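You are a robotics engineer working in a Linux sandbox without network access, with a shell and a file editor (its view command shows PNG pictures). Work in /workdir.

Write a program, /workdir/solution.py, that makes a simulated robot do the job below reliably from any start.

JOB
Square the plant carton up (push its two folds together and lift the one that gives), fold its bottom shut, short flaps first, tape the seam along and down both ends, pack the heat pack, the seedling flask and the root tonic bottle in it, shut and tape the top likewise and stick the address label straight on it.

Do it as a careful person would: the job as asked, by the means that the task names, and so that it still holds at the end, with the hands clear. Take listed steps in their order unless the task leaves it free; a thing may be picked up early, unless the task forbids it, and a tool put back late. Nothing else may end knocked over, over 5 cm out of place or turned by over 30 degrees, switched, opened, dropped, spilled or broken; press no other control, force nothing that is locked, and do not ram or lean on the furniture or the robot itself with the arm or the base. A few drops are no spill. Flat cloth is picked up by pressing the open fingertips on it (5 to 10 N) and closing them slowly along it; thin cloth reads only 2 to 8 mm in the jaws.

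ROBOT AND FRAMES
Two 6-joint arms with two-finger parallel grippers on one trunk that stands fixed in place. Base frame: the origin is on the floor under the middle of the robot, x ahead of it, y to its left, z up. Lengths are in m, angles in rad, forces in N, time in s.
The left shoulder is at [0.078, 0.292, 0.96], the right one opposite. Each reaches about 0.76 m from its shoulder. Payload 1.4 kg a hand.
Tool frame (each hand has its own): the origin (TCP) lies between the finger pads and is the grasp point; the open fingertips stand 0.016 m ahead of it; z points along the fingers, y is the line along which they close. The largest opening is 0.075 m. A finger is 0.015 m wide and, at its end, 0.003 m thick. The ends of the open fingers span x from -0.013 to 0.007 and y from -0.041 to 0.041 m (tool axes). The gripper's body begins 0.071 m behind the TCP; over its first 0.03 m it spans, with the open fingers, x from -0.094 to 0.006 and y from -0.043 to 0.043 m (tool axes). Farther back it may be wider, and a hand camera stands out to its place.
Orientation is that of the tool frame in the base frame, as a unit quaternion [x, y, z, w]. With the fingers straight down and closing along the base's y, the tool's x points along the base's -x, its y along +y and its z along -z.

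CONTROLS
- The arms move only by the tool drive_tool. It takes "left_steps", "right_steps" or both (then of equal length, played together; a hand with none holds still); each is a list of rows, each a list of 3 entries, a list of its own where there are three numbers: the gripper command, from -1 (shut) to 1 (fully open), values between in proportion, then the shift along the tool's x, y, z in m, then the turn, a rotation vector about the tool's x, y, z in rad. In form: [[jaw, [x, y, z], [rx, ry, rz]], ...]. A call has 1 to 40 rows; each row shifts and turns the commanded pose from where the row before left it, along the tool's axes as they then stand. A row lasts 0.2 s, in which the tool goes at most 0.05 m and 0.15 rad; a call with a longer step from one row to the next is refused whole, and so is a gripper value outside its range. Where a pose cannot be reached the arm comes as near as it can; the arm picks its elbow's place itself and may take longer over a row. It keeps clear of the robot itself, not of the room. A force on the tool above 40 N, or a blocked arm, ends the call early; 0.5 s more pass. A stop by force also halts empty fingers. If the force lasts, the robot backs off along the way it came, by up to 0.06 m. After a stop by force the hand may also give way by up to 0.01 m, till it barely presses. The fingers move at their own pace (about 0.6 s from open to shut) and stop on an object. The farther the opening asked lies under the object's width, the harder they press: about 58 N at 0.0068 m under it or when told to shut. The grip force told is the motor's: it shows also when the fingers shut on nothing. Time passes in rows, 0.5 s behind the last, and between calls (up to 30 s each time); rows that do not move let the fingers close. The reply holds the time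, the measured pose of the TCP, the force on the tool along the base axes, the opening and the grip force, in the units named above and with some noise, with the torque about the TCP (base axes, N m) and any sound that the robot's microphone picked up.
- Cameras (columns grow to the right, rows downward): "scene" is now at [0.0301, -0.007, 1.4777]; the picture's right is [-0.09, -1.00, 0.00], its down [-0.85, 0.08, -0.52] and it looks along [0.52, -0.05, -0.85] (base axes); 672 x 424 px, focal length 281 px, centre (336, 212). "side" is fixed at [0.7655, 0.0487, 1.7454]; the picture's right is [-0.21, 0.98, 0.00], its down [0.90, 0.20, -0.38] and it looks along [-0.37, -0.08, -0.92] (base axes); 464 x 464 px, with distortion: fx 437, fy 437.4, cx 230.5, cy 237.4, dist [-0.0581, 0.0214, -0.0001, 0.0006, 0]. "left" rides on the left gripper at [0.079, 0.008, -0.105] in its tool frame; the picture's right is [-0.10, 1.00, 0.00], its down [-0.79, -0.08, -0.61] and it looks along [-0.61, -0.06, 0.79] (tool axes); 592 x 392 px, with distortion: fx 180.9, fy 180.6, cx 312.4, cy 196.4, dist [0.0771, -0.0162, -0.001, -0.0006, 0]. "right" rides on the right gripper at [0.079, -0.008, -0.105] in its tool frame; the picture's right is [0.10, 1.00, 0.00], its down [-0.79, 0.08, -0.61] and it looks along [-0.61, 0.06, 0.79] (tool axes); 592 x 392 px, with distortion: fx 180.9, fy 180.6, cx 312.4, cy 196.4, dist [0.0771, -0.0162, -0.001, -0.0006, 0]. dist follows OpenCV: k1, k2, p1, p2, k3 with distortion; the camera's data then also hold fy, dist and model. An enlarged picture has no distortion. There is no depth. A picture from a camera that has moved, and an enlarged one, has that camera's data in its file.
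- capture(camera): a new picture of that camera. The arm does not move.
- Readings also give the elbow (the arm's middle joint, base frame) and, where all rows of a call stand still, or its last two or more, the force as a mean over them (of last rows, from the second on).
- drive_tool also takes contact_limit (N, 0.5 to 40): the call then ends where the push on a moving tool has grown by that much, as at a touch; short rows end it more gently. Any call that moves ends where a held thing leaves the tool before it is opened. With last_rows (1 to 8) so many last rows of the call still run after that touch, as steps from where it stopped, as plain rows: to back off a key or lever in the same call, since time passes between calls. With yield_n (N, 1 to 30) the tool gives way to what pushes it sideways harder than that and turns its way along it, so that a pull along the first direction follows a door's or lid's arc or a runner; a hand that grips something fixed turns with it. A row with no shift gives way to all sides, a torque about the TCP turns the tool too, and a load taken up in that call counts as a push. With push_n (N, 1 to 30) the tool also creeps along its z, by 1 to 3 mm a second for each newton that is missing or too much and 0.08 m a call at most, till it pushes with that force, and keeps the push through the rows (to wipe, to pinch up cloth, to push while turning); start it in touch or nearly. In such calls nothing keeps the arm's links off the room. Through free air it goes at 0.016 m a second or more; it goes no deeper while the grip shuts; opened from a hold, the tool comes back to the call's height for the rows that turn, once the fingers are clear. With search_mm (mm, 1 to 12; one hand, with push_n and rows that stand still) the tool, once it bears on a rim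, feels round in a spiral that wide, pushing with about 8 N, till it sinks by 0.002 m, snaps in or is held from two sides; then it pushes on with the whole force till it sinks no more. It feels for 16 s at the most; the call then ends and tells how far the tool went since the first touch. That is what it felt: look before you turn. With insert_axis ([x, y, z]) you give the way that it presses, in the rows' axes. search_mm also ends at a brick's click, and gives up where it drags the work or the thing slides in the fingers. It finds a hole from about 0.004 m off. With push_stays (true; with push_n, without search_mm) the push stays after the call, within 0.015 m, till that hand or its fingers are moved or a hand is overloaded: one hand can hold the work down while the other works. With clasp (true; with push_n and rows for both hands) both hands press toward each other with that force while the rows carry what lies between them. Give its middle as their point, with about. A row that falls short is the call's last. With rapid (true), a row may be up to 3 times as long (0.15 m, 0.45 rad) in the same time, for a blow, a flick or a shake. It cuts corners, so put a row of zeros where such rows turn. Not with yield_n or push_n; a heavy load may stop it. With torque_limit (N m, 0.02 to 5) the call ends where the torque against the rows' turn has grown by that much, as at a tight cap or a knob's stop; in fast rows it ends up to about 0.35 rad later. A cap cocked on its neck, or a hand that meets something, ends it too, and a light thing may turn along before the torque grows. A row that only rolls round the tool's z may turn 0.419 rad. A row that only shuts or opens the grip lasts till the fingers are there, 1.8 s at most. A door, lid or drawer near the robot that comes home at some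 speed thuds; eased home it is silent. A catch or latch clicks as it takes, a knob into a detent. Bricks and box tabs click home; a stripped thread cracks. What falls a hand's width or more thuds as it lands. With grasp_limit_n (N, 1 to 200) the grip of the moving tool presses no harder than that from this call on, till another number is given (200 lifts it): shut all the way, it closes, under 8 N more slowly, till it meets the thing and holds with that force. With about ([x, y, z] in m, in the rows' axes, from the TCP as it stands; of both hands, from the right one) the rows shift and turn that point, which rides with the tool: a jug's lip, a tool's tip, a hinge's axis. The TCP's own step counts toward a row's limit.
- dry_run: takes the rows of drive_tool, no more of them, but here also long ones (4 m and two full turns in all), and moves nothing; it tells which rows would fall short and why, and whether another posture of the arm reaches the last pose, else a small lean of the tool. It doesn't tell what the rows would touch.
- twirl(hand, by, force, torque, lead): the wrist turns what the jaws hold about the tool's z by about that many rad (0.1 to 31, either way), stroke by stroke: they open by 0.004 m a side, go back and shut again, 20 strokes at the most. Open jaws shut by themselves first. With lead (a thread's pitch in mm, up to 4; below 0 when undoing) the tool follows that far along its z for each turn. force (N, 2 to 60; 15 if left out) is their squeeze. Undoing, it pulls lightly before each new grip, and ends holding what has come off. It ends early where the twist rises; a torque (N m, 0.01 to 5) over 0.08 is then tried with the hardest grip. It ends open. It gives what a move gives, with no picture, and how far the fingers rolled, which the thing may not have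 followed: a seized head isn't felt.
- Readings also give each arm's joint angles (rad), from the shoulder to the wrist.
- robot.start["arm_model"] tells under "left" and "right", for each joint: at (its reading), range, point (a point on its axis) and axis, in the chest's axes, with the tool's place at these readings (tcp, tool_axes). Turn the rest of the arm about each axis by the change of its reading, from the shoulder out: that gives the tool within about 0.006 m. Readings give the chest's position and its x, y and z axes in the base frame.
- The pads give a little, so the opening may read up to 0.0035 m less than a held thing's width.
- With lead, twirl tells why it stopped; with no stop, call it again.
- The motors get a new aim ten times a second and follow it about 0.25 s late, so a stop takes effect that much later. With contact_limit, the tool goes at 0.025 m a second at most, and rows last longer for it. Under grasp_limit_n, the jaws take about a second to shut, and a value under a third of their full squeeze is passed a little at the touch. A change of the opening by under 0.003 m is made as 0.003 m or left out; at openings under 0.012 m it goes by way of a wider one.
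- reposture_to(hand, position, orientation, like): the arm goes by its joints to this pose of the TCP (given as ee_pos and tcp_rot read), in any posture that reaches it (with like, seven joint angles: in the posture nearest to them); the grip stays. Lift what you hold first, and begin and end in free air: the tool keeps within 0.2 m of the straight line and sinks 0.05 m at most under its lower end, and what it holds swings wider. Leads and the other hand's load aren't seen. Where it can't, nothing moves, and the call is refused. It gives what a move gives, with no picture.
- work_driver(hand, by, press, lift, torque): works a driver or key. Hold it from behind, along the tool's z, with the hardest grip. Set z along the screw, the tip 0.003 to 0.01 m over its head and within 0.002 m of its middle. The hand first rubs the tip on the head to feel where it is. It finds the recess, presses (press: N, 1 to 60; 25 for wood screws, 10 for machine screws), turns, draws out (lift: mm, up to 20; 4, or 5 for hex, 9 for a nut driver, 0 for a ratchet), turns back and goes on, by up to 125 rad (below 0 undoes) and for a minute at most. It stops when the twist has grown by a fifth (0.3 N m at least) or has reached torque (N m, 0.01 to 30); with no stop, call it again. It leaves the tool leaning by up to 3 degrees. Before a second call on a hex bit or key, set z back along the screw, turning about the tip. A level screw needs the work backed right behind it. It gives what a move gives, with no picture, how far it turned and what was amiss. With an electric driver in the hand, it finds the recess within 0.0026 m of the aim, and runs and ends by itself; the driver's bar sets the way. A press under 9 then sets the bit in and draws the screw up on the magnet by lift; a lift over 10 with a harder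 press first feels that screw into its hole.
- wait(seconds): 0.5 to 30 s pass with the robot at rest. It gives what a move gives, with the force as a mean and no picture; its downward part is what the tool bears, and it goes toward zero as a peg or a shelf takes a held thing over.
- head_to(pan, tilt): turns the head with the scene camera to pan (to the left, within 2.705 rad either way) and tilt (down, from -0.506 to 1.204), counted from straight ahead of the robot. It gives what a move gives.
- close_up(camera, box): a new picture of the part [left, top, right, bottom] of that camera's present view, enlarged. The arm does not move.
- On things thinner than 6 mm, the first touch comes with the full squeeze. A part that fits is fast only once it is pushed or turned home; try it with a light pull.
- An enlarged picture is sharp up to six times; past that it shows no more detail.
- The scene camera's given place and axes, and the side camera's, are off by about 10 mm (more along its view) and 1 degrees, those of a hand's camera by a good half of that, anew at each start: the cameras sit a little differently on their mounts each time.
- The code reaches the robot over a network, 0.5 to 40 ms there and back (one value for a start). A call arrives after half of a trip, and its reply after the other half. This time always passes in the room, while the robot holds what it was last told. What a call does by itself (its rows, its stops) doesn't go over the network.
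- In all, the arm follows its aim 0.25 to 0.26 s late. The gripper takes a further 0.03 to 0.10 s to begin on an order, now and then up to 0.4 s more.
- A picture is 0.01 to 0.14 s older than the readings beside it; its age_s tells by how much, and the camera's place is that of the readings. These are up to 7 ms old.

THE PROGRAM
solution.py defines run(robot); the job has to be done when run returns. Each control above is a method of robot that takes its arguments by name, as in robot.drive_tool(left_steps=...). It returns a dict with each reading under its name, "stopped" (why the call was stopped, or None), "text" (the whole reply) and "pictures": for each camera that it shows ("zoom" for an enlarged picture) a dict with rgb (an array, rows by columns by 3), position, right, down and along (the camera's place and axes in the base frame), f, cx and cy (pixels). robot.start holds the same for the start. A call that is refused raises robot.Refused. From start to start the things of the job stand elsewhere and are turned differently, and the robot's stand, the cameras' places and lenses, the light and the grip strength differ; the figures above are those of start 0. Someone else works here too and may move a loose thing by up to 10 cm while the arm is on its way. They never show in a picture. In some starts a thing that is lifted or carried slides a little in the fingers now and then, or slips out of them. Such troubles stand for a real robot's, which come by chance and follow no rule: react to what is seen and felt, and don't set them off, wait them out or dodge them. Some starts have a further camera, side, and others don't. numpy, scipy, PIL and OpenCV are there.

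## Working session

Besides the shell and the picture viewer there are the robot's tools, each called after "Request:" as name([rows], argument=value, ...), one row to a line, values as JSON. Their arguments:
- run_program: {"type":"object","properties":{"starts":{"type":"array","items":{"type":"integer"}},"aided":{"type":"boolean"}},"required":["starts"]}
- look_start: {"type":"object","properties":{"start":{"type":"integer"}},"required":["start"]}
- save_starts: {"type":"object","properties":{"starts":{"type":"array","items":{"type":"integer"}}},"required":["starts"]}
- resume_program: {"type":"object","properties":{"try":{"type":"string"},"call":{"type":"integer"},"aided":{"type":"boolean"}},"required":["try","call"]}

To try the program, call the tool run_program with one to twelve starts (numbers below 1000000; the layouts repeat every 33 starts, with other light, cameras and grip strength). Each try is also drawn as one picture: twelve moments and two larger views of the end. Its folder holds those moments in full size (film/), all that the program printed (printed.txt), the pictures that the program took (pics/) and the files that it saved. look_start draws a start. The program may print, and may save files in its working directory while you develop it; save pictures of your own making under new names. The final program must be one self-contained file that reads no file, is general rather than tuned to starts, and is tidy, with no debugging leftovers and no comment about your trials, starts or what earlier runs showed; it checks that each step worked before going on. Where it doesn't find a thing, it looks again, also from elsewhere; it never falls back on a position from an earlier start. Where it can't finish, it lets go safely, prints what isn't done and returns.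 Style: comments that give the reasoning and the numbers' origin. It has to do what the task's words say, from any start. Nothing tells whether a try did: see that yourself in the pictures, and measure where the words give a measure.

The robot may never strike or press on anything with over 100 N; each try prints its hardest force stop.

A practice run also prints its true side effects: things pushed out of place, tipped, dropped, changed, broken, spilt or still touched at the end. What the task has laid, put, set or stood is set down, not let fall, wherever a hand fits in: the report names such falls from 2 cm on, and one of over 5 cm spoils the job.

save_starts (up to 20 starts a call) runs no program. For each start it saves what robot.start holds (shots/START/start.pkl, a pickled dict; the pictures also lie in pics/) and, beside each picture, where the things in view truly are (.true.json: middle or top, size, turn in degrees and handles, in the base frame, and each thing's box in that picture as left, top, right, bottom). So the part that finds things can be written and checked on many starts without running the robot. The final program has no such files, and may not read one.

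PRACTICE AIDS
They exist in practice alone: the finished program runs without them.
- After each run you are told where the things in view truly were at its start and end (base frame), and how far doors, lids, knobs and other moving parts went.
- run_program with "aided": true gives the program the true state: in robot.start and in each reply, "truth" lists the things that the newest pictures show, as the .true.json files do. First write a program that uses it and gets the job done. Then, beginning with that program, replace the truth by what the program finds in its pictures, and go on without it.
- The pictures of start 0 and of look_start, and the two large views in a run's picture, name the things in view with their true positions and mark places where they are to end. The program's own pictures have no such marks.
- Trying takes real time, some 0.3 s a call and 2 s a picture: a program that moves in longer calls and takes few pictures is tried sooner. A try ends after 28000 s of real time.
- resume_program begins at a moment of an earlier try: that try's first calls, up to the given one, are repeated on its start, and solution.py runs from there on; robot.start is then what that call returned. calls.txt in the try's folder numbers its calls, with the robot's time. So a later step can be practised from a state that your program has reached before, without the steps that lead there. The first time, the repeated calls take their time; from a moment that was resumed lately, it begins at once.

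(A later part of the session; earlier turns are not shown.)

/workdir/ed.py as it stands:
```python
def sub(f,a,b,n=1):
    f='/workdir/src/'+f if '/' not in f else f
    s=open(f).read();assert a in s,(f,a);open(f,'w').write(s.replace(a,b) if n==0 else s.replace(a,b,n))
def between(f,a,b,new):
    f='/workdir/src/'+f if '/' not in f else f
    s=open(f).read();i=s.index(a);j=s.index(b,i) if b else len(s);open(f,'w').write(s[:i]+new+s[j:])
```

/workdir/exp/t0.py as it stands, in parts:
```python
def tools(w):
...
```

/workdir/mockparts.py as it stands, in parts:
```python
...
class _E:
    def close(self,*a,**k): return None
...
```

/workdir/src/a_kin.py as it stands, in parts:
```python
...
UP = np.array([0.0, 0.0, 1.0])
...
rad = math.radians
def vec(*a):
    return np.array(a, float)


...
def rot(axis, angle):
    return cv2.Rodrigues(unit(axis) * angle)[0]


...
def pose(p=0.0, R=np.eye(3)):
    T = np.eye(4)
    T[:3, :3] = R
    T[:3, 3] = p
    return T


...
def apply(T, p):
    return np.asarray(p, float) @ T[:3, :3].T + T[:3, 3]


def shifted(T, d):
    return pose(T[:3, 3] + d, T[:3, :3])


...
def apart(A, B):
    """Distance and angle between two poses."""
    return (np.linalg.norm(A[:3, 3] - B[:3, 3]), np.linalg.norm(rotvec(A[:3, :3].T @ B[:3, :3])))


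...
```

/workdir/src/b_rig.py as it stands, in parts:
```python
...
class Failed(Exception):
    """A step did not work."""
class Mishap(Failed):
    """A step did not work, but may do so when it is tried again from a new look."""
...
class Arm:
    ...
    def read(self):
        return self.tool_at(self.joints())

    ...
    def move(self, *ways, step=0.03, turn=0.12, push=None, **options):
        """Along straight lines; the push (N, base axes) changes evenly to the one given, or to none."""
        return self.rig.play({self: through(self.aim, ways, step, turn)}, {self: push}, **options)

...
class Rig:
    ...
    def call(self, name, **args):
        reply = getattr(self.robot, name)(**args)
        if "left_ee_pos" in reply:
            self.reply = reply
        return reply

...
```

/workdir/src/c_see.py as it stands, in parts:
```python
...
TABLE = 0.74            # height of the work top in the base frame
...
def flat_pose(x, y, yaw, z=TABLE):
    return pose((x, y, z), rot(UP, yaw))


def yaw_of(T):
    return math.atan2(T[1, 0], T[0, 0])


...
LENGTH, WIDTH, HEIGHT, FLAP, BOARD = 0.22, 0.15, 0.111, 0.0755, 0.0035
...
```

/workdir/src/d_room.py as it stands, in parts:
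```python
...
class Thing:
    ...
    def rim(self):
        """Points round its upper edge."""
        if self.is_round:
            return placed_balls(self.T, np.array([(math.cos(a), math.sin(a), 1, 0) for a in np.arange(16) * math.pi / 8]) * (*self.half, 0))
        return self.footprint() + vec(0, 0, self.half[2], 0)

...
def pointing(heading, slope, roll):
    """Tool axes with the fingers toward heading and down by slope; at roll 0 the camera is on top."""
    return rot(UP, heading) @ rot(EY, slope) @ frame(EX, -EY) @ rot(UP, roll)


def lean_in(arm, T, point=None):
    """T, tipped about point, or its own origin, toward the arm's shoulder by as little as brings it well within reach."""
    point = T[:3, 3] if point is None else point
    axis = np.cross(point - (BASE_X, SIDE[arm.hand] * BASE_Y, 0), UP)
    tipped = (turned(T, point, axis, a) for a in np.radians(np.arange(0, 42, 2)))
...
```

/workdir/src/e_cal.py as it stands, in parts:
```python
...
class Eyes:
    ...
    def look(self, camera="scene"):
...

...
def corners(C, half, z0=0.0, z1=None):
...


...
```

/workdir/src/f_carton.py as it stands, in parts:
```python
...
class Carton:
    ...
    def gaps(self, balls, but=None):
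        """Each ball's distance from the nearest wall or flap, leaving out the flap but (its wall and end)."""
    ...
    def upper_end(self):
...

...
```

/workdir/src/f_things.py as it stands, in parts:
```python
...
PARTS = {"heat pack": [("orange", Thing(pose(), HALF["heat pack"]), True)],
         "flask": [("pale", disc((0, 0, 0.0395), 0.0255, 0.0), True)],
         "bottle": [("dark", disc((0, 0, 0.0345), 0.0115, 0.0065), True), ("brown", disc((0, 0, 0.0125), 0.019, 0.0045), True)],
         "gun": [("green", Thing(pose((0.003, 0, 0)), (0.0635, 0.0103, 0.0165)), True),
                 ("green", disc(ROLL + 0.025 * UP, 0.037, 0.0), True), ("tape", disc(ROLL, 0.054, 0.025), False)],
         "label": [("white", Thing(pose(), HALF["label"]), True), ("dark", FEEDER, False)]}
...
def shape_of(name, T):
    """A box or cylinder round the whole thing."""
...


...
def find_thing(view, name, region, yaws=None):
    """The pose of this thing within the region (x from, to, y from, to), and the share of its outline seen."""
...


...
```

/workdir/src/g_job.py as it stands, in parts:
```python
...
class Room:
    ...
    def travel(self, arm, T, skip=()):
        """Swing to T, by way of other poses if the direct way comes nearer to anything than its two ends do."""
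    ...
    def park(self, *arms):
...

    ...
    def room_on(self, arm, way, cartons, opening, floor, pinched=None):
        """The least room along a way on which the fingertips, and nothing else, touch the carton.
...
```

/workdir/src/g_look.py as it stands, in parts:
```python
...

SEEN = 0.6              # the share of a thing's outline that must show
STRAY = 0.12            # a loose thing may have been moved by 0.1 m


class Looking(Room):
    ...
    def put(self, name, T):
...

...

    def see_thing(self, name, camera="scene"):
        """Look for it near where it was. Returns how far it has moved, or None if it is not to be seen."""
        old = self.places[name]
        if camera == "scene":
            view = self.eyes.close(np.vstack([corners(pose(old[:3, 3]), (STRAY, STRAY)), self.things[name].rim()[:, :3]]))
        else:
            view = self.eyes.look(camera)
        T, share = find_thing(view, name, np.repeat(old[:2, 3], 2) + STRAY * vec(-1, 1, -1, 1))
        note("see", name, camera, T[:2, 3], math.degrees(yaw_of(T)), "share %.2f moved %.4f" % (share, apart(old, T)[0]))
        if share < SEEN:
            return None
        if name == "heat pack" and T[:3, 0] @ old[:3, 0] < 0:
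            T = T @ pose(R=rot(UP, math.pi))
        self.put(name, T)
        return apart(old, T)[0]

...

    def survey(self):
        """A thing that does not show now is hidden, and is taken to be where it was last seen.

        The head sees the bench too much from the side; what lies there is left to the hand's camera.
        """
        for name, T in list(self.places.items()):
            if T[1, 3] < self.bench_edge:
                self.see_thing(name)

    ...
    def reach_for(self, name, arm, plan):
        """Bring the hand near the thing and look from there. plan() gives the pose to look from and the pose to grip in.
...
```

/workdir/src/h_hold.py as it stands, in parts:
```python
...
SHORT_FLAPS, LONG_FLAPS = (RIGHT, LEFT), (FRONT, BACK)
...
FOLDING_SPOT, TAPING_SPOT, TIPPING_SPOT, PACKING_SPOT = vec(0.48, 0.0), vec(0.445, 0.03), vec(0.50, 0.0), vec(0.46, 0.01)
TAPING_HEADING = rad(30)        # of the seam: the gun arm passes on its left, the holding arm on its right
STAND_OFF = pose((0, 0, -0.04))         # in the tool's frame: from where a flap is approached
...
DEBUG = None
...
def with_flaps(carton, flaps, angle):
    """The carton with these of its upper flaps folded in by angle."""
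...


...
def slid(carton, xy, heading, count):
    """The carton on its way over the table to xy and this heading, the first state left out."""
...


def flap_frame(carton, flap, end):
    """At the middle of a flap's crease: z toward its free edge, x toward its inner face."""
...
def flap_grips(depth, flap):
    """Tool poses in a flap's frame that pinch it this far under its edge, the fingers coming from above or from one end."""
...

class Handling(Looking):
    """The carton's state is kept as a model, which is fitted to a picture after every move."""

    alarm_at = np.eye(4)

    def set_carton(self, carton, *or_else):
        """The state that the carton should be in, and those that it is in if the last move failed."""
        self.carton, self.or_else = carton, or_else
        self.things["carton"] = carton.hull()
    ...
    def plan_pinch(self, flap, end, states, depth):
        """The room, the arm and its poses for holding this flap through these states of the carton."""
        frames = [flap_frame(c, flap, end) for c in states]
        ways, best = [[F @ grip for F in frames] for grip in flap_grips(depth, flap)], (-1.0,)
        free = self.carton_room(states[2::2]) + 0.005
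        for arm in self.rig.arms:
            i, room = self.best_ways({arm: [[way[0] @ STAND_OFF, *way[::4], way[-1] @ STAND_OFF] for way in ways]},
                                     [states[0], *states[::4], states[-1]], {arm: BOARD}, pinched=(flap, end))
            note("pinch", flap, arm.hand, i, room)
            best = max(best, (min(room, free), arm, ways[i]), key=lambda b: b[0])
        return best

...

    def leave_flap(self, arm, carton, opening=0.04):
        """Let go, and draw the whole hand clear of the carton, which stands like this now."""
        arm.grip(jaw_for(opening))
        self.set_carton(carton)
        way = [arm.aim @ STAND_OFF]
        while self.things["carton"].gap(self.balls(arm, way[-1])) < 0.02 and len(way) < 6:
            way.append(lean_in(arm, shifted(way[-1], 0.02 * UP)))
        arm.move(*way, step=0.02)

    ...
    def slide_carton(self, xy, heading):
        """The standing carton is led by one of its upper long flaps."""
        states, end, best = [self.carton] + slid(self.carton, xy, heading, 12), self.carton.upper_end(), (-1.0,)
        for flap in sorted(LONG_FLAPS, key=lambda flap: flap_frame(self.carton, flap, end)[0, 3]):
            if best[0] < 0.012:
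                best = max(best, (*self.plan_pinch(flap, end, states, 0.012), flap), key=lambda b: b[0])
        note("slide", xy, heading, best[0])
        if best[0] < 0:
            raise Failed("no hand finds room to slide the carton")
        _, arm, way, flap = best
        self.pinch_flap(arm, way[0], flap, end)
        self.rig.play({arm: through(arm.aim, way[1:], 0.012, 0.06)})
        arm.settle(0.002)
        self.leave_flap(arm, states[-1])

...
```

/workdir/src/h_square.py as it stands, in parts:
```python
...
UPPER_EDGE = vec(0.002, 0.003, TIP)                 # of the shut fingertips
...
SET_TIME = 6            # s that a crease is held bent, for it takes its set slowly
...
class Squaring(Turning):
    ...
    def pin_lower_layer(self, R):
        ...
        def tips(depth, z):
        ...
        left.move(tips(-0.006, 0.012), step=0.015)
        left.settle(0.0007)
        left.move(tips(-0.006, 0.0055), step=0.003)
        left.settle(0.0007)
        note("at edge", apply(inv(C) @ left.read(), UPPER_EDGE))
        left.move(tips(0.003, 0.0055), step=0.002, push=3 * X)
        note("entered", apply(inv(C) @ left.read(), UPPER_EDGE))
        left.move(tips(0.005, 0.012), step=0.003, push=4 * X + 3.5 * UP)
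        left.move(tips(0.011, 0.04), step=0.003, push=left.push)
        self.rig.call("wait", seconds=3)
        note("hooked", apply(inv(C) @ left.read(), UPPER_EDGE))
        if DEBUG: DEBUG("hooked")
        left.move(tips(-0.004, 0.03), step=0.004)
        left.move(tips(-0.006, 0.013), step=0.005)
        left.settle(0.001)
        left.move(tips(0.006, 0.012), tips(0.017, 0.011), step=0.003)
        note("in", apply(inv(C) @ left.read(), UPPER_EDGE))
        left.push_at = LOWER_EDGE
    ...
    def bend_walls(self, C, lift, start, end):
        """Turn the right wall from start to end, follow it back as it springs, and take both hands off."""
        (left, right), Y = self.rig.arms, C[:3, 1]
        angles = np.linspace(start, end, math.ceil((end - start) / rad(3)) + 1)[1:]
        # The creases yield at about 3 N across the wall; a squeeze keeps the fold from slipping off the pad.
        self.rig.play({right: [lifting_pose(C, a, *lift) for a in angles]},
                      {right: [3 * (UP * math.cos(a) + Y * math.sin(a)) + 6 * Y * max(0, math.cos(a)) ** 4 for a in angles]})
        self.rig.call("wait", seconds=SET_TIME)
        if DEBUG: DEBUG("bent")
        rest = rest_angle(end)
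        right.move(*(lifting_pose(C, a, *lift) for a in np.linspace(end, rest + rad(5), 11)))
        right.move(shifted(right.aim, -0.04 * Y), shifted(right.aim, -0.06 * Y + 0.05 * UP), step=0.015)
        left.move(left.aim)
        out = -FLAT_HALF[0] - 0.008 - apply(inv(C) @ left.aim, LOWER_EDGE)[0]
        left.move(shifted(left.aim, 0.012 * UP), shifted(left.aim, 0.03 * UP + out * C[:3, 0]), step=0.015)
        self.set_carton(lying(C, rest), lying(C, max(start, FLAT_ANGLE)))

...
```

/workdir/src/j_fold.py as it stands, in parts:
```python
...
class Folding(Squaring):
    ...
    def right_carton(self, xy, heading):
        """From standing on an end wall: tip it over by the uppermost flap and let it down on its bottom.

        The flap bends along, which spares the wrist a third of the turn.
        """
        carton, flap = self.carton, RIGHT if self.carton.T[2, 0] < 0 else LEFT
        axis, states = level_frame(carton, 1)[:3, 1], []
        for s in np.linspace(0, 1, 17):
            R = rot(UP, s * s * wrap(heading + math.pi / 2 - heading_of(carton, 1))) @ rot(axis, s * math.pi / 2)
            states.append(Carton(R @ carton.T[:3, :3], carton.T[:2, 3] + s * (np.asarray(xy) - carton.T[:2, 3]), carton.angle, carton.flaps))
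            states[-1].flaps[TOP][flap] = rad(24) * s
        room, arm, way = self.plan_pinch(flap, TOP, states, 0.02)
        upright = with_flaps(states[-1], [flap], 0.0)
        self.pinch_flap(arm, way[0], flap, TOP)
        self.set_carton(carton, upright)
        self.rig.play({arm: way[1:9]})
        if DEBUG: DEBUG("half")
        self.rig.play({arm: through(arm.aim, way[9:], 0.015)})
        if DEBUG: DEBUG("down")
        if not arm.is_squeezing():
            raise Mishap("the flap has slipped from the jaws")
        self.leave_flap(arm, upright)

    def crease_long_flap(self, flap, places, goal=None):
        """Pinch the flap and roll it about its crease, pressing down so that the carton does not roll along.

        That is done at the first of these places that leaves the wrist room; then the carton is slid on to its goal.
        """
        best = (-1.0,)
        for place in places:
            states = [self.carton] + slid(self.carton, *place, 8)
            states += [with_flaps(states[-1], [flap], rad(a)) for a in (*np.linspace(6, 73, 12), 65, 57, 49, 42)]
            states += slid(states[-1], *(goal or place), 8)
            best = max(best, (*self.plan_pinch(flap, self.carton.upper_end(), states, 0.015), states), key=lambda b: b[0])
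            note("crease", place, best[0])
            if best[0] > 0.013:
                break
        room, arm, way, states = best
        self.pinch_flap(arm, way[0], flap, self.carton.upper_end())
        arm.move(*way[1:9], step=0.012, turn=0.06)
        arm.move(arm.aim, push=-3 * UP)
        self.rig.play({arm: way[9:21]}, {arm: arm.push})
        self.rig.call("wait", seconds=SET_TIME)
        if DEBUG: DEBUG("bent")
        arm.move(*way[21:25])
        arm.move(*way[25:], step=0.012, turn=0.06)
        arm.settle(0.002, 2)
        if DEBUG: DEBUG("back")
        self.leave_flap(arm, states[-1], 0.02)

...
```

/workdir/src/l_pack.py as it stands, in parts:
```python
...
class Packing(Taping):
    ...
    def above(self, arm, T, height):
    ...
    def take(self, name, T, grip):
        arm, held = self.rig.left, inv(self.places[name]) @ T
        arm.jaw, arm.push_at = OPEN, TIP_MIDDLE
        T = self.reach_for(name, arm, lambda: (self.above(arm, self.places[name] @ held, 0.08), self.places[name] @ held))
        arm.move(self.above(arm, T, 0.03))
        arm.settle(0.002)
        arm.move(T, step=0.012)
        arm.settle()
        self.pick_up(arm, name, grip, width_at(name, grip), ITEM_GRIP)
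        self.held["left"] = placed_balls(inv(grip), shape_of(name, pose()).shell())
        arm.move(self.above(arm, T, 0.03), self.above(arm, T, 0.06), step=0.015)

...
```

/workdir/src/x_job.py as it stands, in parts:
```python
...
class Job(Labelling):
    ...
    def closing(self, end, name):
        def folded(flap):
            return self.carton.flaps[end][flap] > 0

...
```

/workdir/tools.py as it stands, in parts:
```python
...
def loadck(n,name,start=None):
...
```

Request:
resume_program(try="runs/108_start99", call=607, aided=true)

```text
start 99: the program ran to its end; ended at 996 s after 24 calls; force stops 0; side effects: none; picture: runs/109_start99/film.png
truly, at the start (base frame, m): plant carton middle [0.399, 0.044, 0.742], turned -78.0 degrees; heat pack middle [0.641, 0.237, 0.751], turned 24.0 degrees; plant carton inside top [0.351, 0.033, 0.818], turned -78.0 degrees; seedling flask middle [0.361, 0.239, 0.779], turned -95.0 degrees; root tonic bottle middle [0.454, 0.222, 0.781], turned 152.0 degrees; address label middle [0.423, -0.307, 0.815], turned -109.0 degrees; plant carton back bottom flap middle [0.339, -0.122, 0.751], turned to 0.0 degrees (shut 90.0, open 0.0); plant carton front bottom flap middle [0.308, 0.024, 0.742], turned to 0.0 degrees (shut 90.0, open 0.0); plant carton back wall middle [0.431, -0.103, 0.751], turned to 178.0 degrees (shut 90.0, open 0.0); plant carton left bottom flap middle [0.304, 0.059, 0.748], turned to 0.0 degrees (shut 90.0, open 0.0); plant carton left wall middle [0.392, 0.078, 0.748], turned to 2.0 degrees (shut 90.0, open 0.0); plant carton left top flap middle [0.48, 0.097, 0.748], turned to 0.0 degrees (shut 90.0, open 0.0); green tape gun middle [0.492, 0.387, 0.769], turned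 1.0 degrees; plant carton front top flap middle [0.491, 0.063, 0.742], turned to 0.0 degrees (shut 90.0, open 0.0); plant carton back top flap middle [0.522, -0.083, 0.751], turned to 0.0 degrees (shut 90.0, open 0.0); label feeder middle [0.447, -0.315, 0.777], turned -109.0 degrees
truly, at the end (base frame, m): plant carton middle [0.498, -0.038, 0.797], turned -145.0 degrees; heat pack middle [0.395, 0.005, 0.758], turned -146.0 degrees; plant carton inside top [0.454, 0.025, 0.748], turned -145.0 degrees; seedling flask middle [0.48, 0.004, 0.783], turned 56.0 degrees; root tonic bottle middle [0.446, 0.062, 0.785], turned 122.0 degrees; address label middle [0.423, -0.307, 0.815], turned -109.0 degrees; plant carton right top flap middle [0.397, -0.016, 0.846], turned to 94.9 degrees (shut 90.0, open 0.0); plant carton back top flap middle [0.425, 0.079, 0.888], turned to 24.4 degrees (shut 90.0, open 0.0); plant carton right wall middle [0.365, -0.036, 0.797], turned to 92.3 degrees (shut 90.0, open 0.0); plant carton front top flap middle [0.484, -0.018, 0.882], turned to 40.1 degrees (shut 90.0, open 0.0); plant carton back wall middle [0.416, 0.092, 0.797], turned to 87.7 degrees (shut 90.0, open 0.0); plant carton left top flap middle [0.517, 0.07, 0.848], turned to 91.5 degrees (shut 90.0, open 0.0); plant carton back bottom flap middle [0.438, 0.061, 0.742], turned to 90.0 degrees (shut 90.0, open 0.0); plant carton front bottom flap middle [0.476, -0.006, 0.742], turned to 90.0 degrees (shut 90.0, open 0.0); green tape gun middle [0.244, 0.626, 0.769], turned -21.0 degrees; plant carton left wall middle [0.549, 0.091, 0.797], turned to 92.3 degrees (shut 90.0, open 0.0)
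truly, parts that move: plant carton back bottom flap turns from 90 (shut) to 0 (open) degrees: 0 at the start, -16.3 to 90.3 on the way, 90 at the end; plant carton front bottom flap turns from 90 (shut) to 0 (open) degrees: 0 at the start, -1.5 to 90.3 on the way, 90 at the end; plant carton back wall turns from 90 (shut) to 0 (open) degrees: 178 at the start, 45 to 178 on the way, 87.7 at the end; plant carton left bottom flap turns from 90 (shut) to 0 (open) degrees: 0 at the start, 0 to 151.1 on the way, 89.7 at the end; plant carton left wall turns from 90 (shut) to 0 (open) degrees: 2 at the start, 2 to 135 on the way, 92.3 at the end; plant carton left top flap turns from 90 (shut) to 0 (open) degrees: 0 at the start, -0.6 to 152.3 on the way, 91.5 at the end; plant carton front top flap turns from 90 (shut) to 0 (open) degrees: 0 at the start, -2.7 to 71.2 on the way, 40.1 at the end; plant carton back top flap turns from 90 (shut) to 0 (open) degrees: 0 at the start, -1.4 to 49 on the way, 24.4 at the end
```

```bash
cd /workdir && grep -A1 "roll" runs/109_start99/log.txt | sed "s/'//g" | cut -c1-150; ./mont 1 1000 runs/109_start99/s_*roll.png
```

```text
[614] roll r tip [ 0.3493 -0.023   0.9084] m-a [-3.  1. -4.] a1.4 F [-4.2  0.1  2.1] op 0.0034
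   T  [0.526, -0.039, 0.797] -127.0 90 {Kb: 90.1, Kt: 10.2, bw: 87.7, Fb: 90.1, Ft: 40.1, Lb: 89.8, Lt: 91.6, Rb: 89.8, Rt: 94.9, rw: 92.3}
[615] roll r tip [ 0.3577 -0.0308  0.905 ] m-a [-4.  0. -3.] a1.8 F [-6.  -1.3  2.8] op 0.0034
   T  [0.526, -0.039, 0.797] -126.0 90 {Kb: 90.1, Kt: 21.3, bw: 87.7, Fb: 90.1, Ft: 40.1, Lb: 89.8, Lt: 91.6, Rb: 89.8, Rt: 94.9, rw: 92.3}
[616] roll r tip [ 0.3669 -0.0376  0.8983] m-a [-4.  0. -3.] a1.6 F [-5.4 -0.9  5.9] op 0.0034
   T  [0.526, -0.039, 0.797] -126.0 90 {Kb: 90.1, Kt: 34.4, bw: 87.7, Fb: 90.1, Ft: 40.1, Lb: 89.8, Lt: 91.6, Rb: 89.8, Rt: 94.9, rw: 92.3}
[619] roll r tip [ 0.374  -0.0433  0.8897] m-a [-4.  0. -3.] a1.3 F [-3.7 -0.4  4.7] op 0.0034
   T  [0.526, -0.039, 0.797] -126.0 90 {Kb: 90.1, Kt: 46.7, bw: 87.7, Fb: 90.1, Ft: 40.1, Lb: 89.8, Lt: 91.6, lw: 92.3, Rt: 94.9, rw: 92.3}
[622] roll r tip [ 0.3912 -0.0478  0.8959] m-a [ 7.  1. 14.] a6.2 F [-4.8 -0.8  8.9] op 0.0042
   T  [0.536, -0.042, 0.797] -128.0 84 {Kb: 90.1, Kt: 49.0, bw: 87.7, Fb: 90.1, Ft: 40.6, Lb: 89.8, Lt: 91.6, Rb: 89.8, Rt: 94.9, rw: 92.3}
[623] roll r tip [ 0.4063 -0.0556  0.9057] m-a [18. -4. 35.] a14.5 F [-5.3 -5.9 14.5] op 0.0073
   T  [0.544, -0.047, 0.796] -129.0 77 {Kb: 90.1, Kt: 46.7, bw: 87.7, Fb: 90.1, Ft: 41.3, Lb: 89.8, Lt: 91.6, Rb: 89.8, Rt: 94.9, rw: 92.3}
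```

View /tmp/a.png

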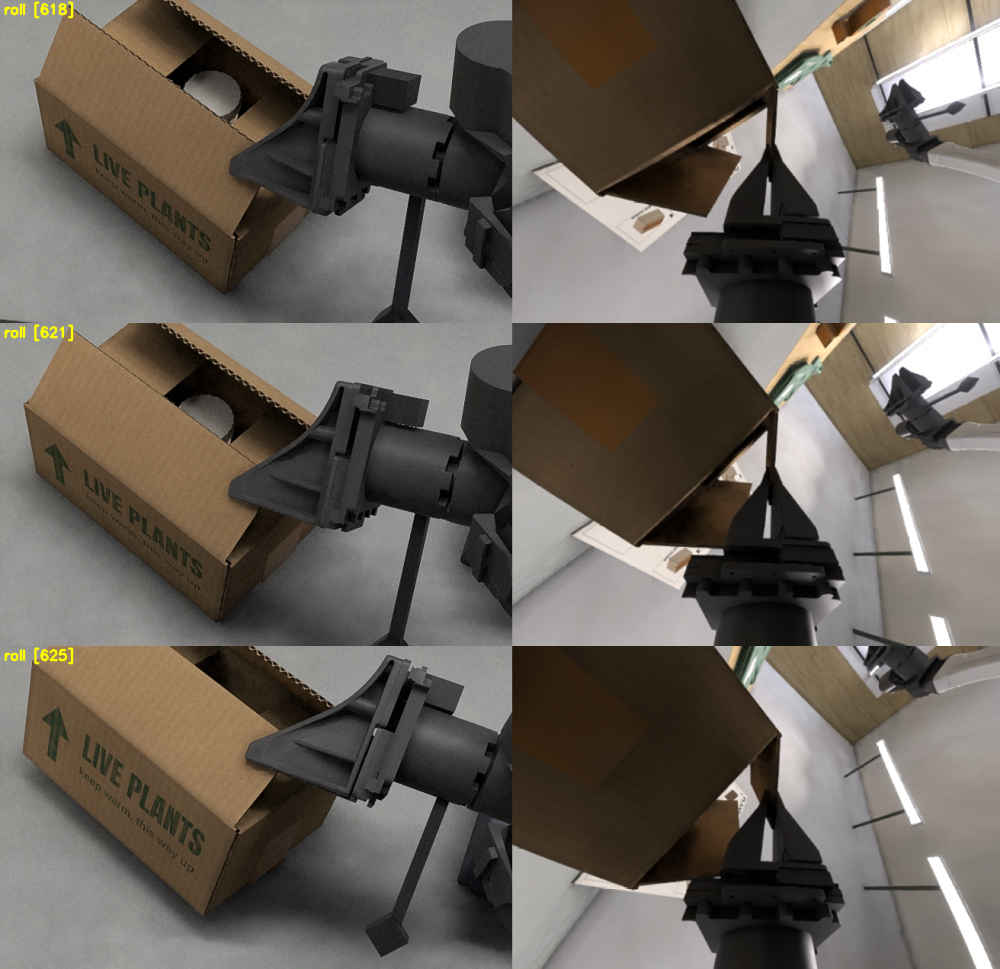

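```bash
cd /workdir && python3 - <<'EOF'
from ed import *
# leaving a flap
sub('h_hold.py','''class Handling(Looking):''','''def off_flap(T, F):
    """From T, the way off the flap whose frame is F: back a little, and over its free edge."""
    return shifted(T @ pose((0, 0, -0.02)), 0.03 * F[:3, 2])


class Handling(Looking):''')
sub('h_hold.py','''*way[::4], way[-1] @ STAND_OFF] for way in ways]},''','''*way[::4], off_flap(way[-1], frames[-1])] for way in ways]},''')
sub('h_hold.py','''    def leave_flap(self, arm, carton, opening=0.04):''','''    def leave_flap(self, arm, carton, flap, opening=0.04):''')
sub('h_hold.py','''        way = [arm.aim @ STAND_OFF]
''','''        way = [lean_in(arm, off_flap(arm.aim, flap_frame(carton, flap, carton.upper_end())))]
''')
sub('h_hold.py','self.leave_flap(arm, states[-1])','self.leave_flap(arm, states[-1], flap)')
sub('j_fold.py','self.leave_flap(arm, upright)','self.leave_flap(arm, upright, flap)')
sub('j_fold.py','self.leave_flap(arm, states[-1], 0.02)','self.leave_flap(arm, states[-1], flap, 0.02)')
sub('j_fold.py','''        best = (-1.0,)
        for place in places:
            states = [self.carton] + slid(self.carton, *place, 8)
            states += [with_flaps(states[-1], [flap], rad(a)) for a in (*np.linspace(6, 73, 12), 65, 57, 49, 42)]
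''','''        best, now = (-1.0,), self.carton.flaps[self.carton.upper_end()][flap]
        angles = [*np.linspace(now, rad(73), 13)[1:], *np.radians((65, 57, 49, 42))]        # it springs back by two fifths
        for place in places:
            states = [self.carton] + slid(self.carton, *place, 8)
            states += [with_flaps(states[-1], [flap], angle) for angle in angles]
''')
sub('j_fold.py','''        self.rig.call("wait", seconds=SET_TIME)
        if DEBUG: DEBUG("bent")
        arm.move(*way[21:25])''','''        note("rolled", apart(arm.read(), arm.aim))
        if apart(arm.read(), arm.aim)[0] > 0.018:
            back = 9 + np.argmin(np.abs(np.array(angles[:12]) - rad(25)))
            arm.move(*way[19:back - 1:-1])
            self.leave_flap(arm, states[back], flap, 0.03)
            raise Mishap("the hand was held up as it folded the flap")
        self.rig.call("wait", seconds=SET_TIME)
        if DEBUG: DEBUG("bent")
        arm.move(*way[21:25])''')
sub('x_job.py','return self.carton.flaps[end][flap] > 0','return self.carton.flaps[end][flap] > rad(40)')
# flap bend with feedback
sub('h_square.py','''        left.move(tips(0.011, 0.04), step=0.003, push=left.push)
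''','''        for z in (0.04, 0.044, 0.048, 0.052):
            left.move(tips(0.011, z), step=0.003, push=left.push)
            if apply(left.read(), UPPER_EDGE)[2] > TABLE + 0.034:
                break
''')
# search
sub('g_look.py','''SEEN = 0.6              # the share of a thing's outline that must show
''','''SEEN = 0.6              # the share of a thing's outline that must show
FOUND = {**dict.fromkeys(PARTS, SEEN), "flask": 0.8, "label": 0.8}      # at a new place: the white leaflet passes for these by 0.7
''')
between('g_look.py','    def see_thing(self, name, camera="scene"):','    def survey(self):','''    def look_near(self, name, T, reach, camera="scene"):
        """The thing's likeliest place within reach of T, and the share of its outline that shows there."""
        if camera == "scene":
            view = self.eyes.close(np.vstack([corners(pose(T[:3, 3]), (STRAY, STRAY)), shape_of(name, T).rim()[:, :3]]))
        else:
            view = self.eyes.look(camera)
        return find_thing(view, name, np.repeat(T[:2, 3], 2) + reach * vec(-1, 1, -1, 1))

    def see_thing(self, name, camera="scene"):
        """Look for it near where it was. Returns how far it has moved, or None if it is not to be seen."""
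        old = self.places[name]
        T, share = self.look_near(name, old, STRAY, camera)
        moved = apart(old, T)[0]
        note("see", name, camera, T[:2, 3], math.degrees(yaw_of(T)), "share %.2f moved %.4f" % (share, moved))
        if share < (SEEN if moved < 0.02 else FOUND[name]):
            return None
        if name == "heat pack" and T[:3, 0] @ old[:3, 0] < 0:
            T = T @ pose(R=rot(UP, math.pi))
        self.put(name, T)
        return moved

    def search(self, name):
        """Look for it all over the table: from the head, with a closer look at each find, and failing that from each hand."""
        x0, x1, finds = self.table_edge - 0.15 * (name == "gun"), self.table_edge + 0.44, []
        for y in (-0.25, 0.1, 0.45):
            view = self.eyes.close(corners(flat_pose((x0 + x1) / 2, y, 0), ((x1 - x0) / 2 + 0.03, 0.26), 0.0, 0.08), margin=0)
            T, share = find_thing(view, name, (x0, x1, y - 0.21, y + 0.21))
            finds.append(self.look_near(name, T, 0.03) if share > 0.45 else (T, share))
        for arm, y in ((self.rig.left, 0.35), (self.rig.left, 0.1), (self.rig.right, -0.2)):
            if max(share for _, share in finds) > FOUND[name] + 0.07:
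                break
            self.travel(arm, pose((0.48, y, 1.08), pointing(0, rad(55), math.pi)))
            finds.append(find_thing(self.eyes.look(arm.hand), name, (x0, x1, y - 0.25, y + 0.25)))
            self.park(arm)
        T, share = max(finds, key=lambda find: find[1])
        note("search", name, T[:2, 3], [round(share, 2) for _, share in finds])
        if share < FOUND[name]:
            raise Failed("the %s is not to be seen" % name)
        self.put(name, T)

''')
sub('l_pack.py','''        T = self.reach_for(name, arm, lambda: (self.above(arm, self.places[name] @ held, 0.08), self.places[name] @ held))
''','''        height = 0.16 if name == "flask" else 0.08      # in the hand's shadow its cap is as grey as the table
        T = self.reach_for(name, arm, lambda: (self.above(arm, self.places[name] @ held, height), self.places[name] @ held))
''')
EOF
grep -n "see_thing\|search" tools.py mockparts.py | cut -c1-160; cat > /tmp/c.py <<'EOF'
exec(open('/workdir/tools.py').read())
note=lambda *a: print(*a) if a[0]=='pinch' and a[2]=='right' else None
for run,s,ck in((108,99,'15'),(101,69,'15'),(101,73,'15'),(108,99,'6')):
  w=loadck(run,ck,s);c=w.carton;end=c.upper_end()
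  flap=min(LONG_FLAPS,key=lambda f:c.flaps[end][f])
  for place in ((vec(.46,.01),rad(60)),(vec(.48,.01),rad(60)),(vec(.50,.01),rad(60)),(vec(.5,0.01),rad(68))):
    states=[c]+slid(c,*place,8);states+=[with_flaps(states[-1],[flap],rad(a)) for a in (*np.linspace(6,73,12),65,57,49,42)];states+=slid(states[-1],TAPING_SPOT,TAPING_HEADING,8)
    w.plan_pinch(flap,end,states,0.015)
EOF
python3 /tmp/c.py | awk '{printf "%s %.4f | ",$4,$5} NR%4==0{print ""}'; sed -n 1,12p src/d_room.py >/dev/null; grep -n "def own_gap" -A12 src/d_room.py; grep -n "def lean_in" -A14 src/*.py | cut -d- -f3-
```

```text
mockparts.py:4:Job.see_thing=lambda self,*a:0.0
mockparts.py:12:Job.free_up_to=9;Job.label_is_down=False;Job.search=lambda *a:None
46 0.0086 | 46 0.0086 | 46 0.0086 | 46 0.0086 | 
46 0.0116 | 46 0.0116 | 46 0.0116 | 46 0.0116 | 
42 0.0123 | 42 0.0123 | 42 0.0123 | 42 0.0123 | 
50 0.0200 | 50 0.0200 | 50 0.0200 | 50 0.0200 | 
82:def own_gap(balls):
83-    return min(clearance(balls, OWN_BODY), clearance(balls[:-4], OWN_COLUMNS))      # the last balls are the upper arm
84-
85-
86-def clearance(balls, things):
87-    return min((t.gap(balls) for t in things), default=1.0)
88-
89-
90-def tip_pose(point, R, at=(0.002, 0.0, TIP)):
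91-    """The tool pose with axes R whose point at (the shut fingertips, unless given) lies at point."""
92-    return pose(point - R @ np.asarray(at, float), R)
93-
94-
src/d_room.py:100:def lean_in(arm, T, point=None):
    """T, tipped about point, or its own origin, toward the arm's shoulder by as little as brings it well within reach."""
    point = T[:3, 3] if point is None else point
    axis = np.cross(point - (BASE_X, SIDE[arm.hand] * BASE_Y, 0), UP)
    tipped = (turned(T, point, axis, a) for a in np.radians(np.arange(0, 42, 2)))
    return next((P for P in tipped if arm.margin(P) > 0.1), T)
```

```bash
cd /workdir && cat > /tmp/c.py <<'EOF'
exec(open('/workdir/tools.py').read())
w=loadck(108,'15',99);arm=w.rig.right;c=w.carton;end=c.upper_end()
flap=min(LONG_FLAPS,key=lambda f:c.flaps[end][f])
for place,goal in (((vec(.50,.01),rad(60)),(TAPING_SPOT,TAPING_HEADING)),((vec(.50,.01),rad(60)),(TAPING_SPOT+(0.012,0),TAPING_HEADING))):
  states=[c]+slid(c,*place,8);states+=[with_flaps(states[-1],[flap],rad(a)) for a in (*np.linspace(6,73,12),65,57,49,42)];states+=slid(states[-1],*goal,8)
  for i,g in enumerate(flap_grips(0.015,flap)):
    if i in(42,46,50):
      way=[flap_frame(s,flap,end)@g for s in states];o=off_flap(way[-1],flap_frame(states[-1],flap,end))
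      P=[way[0]@STAND_OFF]+way[::4]+[o];S=[states[0]]+states[::4]+[states[-1]]
      print(i,'room',np.round([1000*w.room_on(arm,[p],[s],BOARD,-1,(flap,end)) for p,s in zip(P,S)]),np.round(1000*w.gaps(arm,o,('carton','arm'),BOARD)[:2]))
EOF
python3 /tmp/c.py; sed -n 76,82p src/d_room.py; sed -n 1,140p src/k_tape.py
```

```text
42 room [28. 24. 49. 53. 52. 16.  8. 21. 21. 16. 21.] [33. 21.]
46 room [43. 40. 53. 61. 55. 18.  9. 24. 24. 13. 27.] [38. 27.]
50 room [28. 23. 43. 55. 57. 19. 14. 30. 30.  8. 15.] [29. 15.]
42 room [28. 24. 49. 53. 52. 16.  8. 21. 21. 21. 31.] [37. 31.]
46 room [43. 40. 53. 61. 55. 18.  9. 24. 24. 24. 36.] [42. 36.]
50 room [28. 23. 43. 55. 57. 19. 14. 30. 30. 20. 25.] [33. 25.]

# The robot's own platform, head pole and arm columns, fitted to what dry_run refuses.
OWN_BODY = [Thing(pose((0.0, 0.0, 0.75)), (0.16, 0.48, 0.10)), Thing(pose((0.0, 0.0, 1.1)), (0.045, 0.045, 0.5), True)]
OWN_COLUMNS = [Thing(pose((BASE_X, s * BASE_Y, 0.9)), (0.045, 0.045, 0.13), True) for s in (1, -1)]


def own_gap(balls):


# --------------------------------------------------------------------- taping
# The gun's frame lies in its handle: x toward the roller, y toward the side of the roll, z along the roll's axis.
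# It lays tape toward its -y, and the blade behind the roller bites when the handle is leant far back.

ROLLER, ROLLER_RADIUS = vec(0.236, -0.033, 0), 0.012
GUN_WEIGHT, GUN_MIDDLE = 4.0, vec(0.115, 0.015, 0)
HANDLE_WIDTH = 0.022
GUN_LIFT = 0.05                         # its sagging head then clears the table by 2 cm
FINGER_EDGE = vec(0.005, 0, TIP)        # where sloping fingers touch a level face
# The tape takes from about 4.5 N on and drags with 1 N. Card slides at a quarter of its load, between hand and
# top alike, so the hand that holds the carton presses with as much as it can without counting as blocked.
WALL_PUSH, TOP_PUSH, DRAG, HOLD_PUSH = 5.7, 8.0, 1.1, 15.0
TAB = 0.052                             # how far the roller goes down each end
SPRUNG = rad(54)                        # where long flaps rest that have been pressed shut
STRETCHES = ("near end", "top", "far end")
FIRST_LEAN, LAST_LEAN = rad(8), rad(-52)
# The wrist cannot roll far enough to hold the gun upright in the grip in which it can take it from its place,
# so the gun is laid down crosswise and taken again with the hand turned round.
WORK_GRIP = pose((0.04, 0, -0.004), frame(-UP, -EY))
CARRYING_GRIPS = [pose(WORK_GRIP[:3, 3], rot(EY, -rad(lean)) @ frame(-UP, EY)) for lean in (0, 8, 16, 24, 32, 40)]
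GUN_BALLS = np.array([(x, 0, 0, 0.017) for x in np.linspace(-0.045, 0.075, 6)] + [(*ROLL, 0.03)]
                     + [(*(ROLL + vec(0.044 * math.cos(a), 0.044 * math.sin(a), z)), 0.011)
                        for a in np.arange(14) * math.pi / 7 for z in (-0.018, 0.018)]
                     + [(x, y, z, 0.012) for x, y in (ROLLER[:2], (0.215, -0.018), (0.19, -0.02), (0.195, 0.005)) for z in (-0.016, 0.016)])
ROLL_FACE = [("green", disc(ROLL + 0.025 * UP, 0.037, 0.0), True), ("tape", disc(ROLL + 0.025 * UP, 0.054, 0.0), True)]


def seam_frame(carton):
    """At the middle of the shut upper face: x along the seam, away from the robot, z up."""
    s = unit(carton.T[:3, 0] * (1, 1, 0))
    s *= np.sign(s[0] + s[1])
    return pose(carton.T[:3, 3] + RIM * UP, np.column_stack([s, np.cross(UP, s), UP]))


def gun_pose(x, z, lean, y=0.0):
    """In the seam's frame: the gun with the roller's middle at (x, y, z) and the handle leant back by lean."""
    R = rot(EY, -lean) @ np.column_stack([-UP, -EX, EY])
    return pose(vec(x, y, z) - R @ ROLLER, R)


def hold_pose(x, heading, slope, z=0.0):
    """In the seam's frame: the open right hand with a fingertip on each long flap."""
    return tip_pose(vec(x, 0, z), pointing(rad(heading), rad(slope), math.pi), FINGER_EDGE)


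class Taping(Folding):
    """The left hand works the gun while the right hand holds the flaps down."""

    def take_gun(self, grip):
        arm = self.rig.left
        arm.jaw = OPEN
        T = self.reach_for("gun", arm, lambda: (lean_in(arm, shifted(self.places["gun"] @ grip, 0.08 * UP)), self.places["gun"] @ grip))
        arm.move(shifted(T, 0.035 * UP))
        arm.settle()
        arm.move(T, step=0.012)
        arm.settle()
        self.pick_up(arm, "gun", grip, HANDLE_WIDTH, 200)
        if self.gun_home is None:
            self.gun_home = self.taken[0]
        self.hold_gun(grip)
        arm.move(shifted(T, GUN_LIFT * UP))

    def hold_gun(self, grip):
        arm = self.rig.left
        self.taken, self.held["left"] = (self.taken[0], grip), placed_balls(inv(grip), GUN_BALLS)
        arm.weight, arm.weight_at, arm.push_at = GUN_WEIGHT, apply(inv(grip), GUN_MIDDLE), apply(inv(grip), ROLLER)

    def raise_gun(self):
        arm = self.rig.left
        arm.move(lean_in(arm, shifted(arm.aim, max(0.0, TABLE + 0.145 - arm.aim[2, 3]) * UP)))

    def see_grip(self):
        """The work grip as it really is: the gun can slide and tilt between the pads, and its roll shows how far."""
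        T, view = self.rig.left.read(), self.eyes.look("left")
        maps = colour_maps(view, plan_grid(0.3, 0.6, -0.2, 0.2, TABLE, 0.01))

        def gun(x):
            return T @ inv(pose(WORK_GRIP[:3, 3] + (x[0], 0, x[1]), rot(EY, x[2]) @ WORK_GRIP[:3, :3]))

        G, share = max((fit_parts(view, maps, ROLL_FACE, lambda x: gun(x + (slide, 0, tilt)), (0.01, 0.003, 0.1))
                        for slide in (0, -0.008, -0.016, 0.008) for tilt in (0, -0.08, -0.16, 0.08)), key=lambda fit: fit[1])
        note("grip", (inv(G) @ T)[:3, 3] - WORK_GRIP[:3, 3], "roller", apply(WORK_GRIP @ inv(T) @ G, ROLLER) - ROLLER, "share %.2f" % share)
        if DEBUG: DEBUG("grip")
        if share < 0.1:
            raise Mishap("the gun sits badly in the hand")
        return inv(G) @ T

    def lay_gun(self, G, grip):
        """The heavy gun is carried no higher than it has to be."""
        arm, T = self.rig.left, shifted(G @ grip, GUN_LIFT * UP)
        ways = [through(arm.aim, [shifted(blend(arm.aim, T, 0.5), (*d, 0)), T]) for d in
                ((0, 0), (-0.05, 0), (0, 0.05), (-0.08, -0.03), (-0.1, -0.08))] if arm.aim[2, 3] < T[2, 3] + 0.02 else []
        need = min(0.01, *(self.gap(arm, P, ("table",)) - 0.003 for P in (arm.aim, T)))
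        way = next((way for way in ways if min(self.gap(arm, P, ("table",)) for P in way) > need), None)
        note("low way", way is not None)
        if way:
            self.rig.play({arm: way})
        else:
            self.raise_gun()
            self.travel(arm, lean_in(arm, shifted(G @ grip, 0.12 * UP)))
        arm.move(T, shifted(G @ grip, 0.02 * UP))
        arm.settle(0.002)
        arm.move(G @ grip, step=0.005)
        arm.load, arm.weight = None, 0.0
        arm.move(arm.aim)
        arm.grip(OPEN)
        self.held["left"] = np.zeros((0, 4))
        arm.move(shifted(G @ grip, 0.035 * UP), lean_in(arm, shifted(G @ grip, 0.08 * UP)))
        self.put("gun", G)

    def carry_gun(self, G):
        """Lay the gun at G, with the fingers as upright as the reach allows."""
        arm = self.rig.left
        grip = max(CARRYING_GRIPS, key=lambda grip: min(0.12, *(arm.margin(shifted(P @ grip, 0.04 * UP)) for P in (G, self.places["gun"]))))
        self.take_gun(grip)
        self.lay_gun(G, grip)

    def crosswise(self):
        """A place for the gun on the free front of the bench, square to the arm and far to the left."""
        arm, others, best = self.rig.left, [t for name, t in self.things.items() if name != "gun"], (-1.0, None)
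        for x in self.table_edge + vec(-0.02, 0.005, 0.03, 0.055, 0.08):
            for y in self.bench_edge + np.arange(0.04, 0.22, 0.02):
                R = rot(UP, math.atan2(y + 0.09 - BASE_Y, x - 0.09 - BASE_X) - rad(95))
                G = pose(vec(x, y, FRAME_Z["gun"]) - R @ ROLL, R)
                room = min(clearance(placed_balls(G, GUN_BALLS), others),
                           *(self.gap(arm, shifted(G @ grip, z * UP), ("arm", "gun", "table"), MAX_OPENING)
                             for grip in (WORK_GRIP, CARRYING_GRIPS[0]) for z in (0, 0.04)))
                best = max(best, (min(room, 0.015) + 0.03 * (y - x), G), key=lambda b: b[0])
        return best[1]

    def roller(self):
        """Where the roller's middle is in the seam's frame."""
        arm = self.rig.left
        return apply(inv(self.seam) @ arm.read(), arm.push_at)

    def steer(self, x, z, lean, along, up, step=0.005):
        """Take the roller to (x, z) with this push, and keep it over the seam. Returns where it got to."""
        self.rig.left.move(self.seam @ gun_pose(x, z, lean, self.across) @ self.taken[1], step=step, turn=0.07,
```

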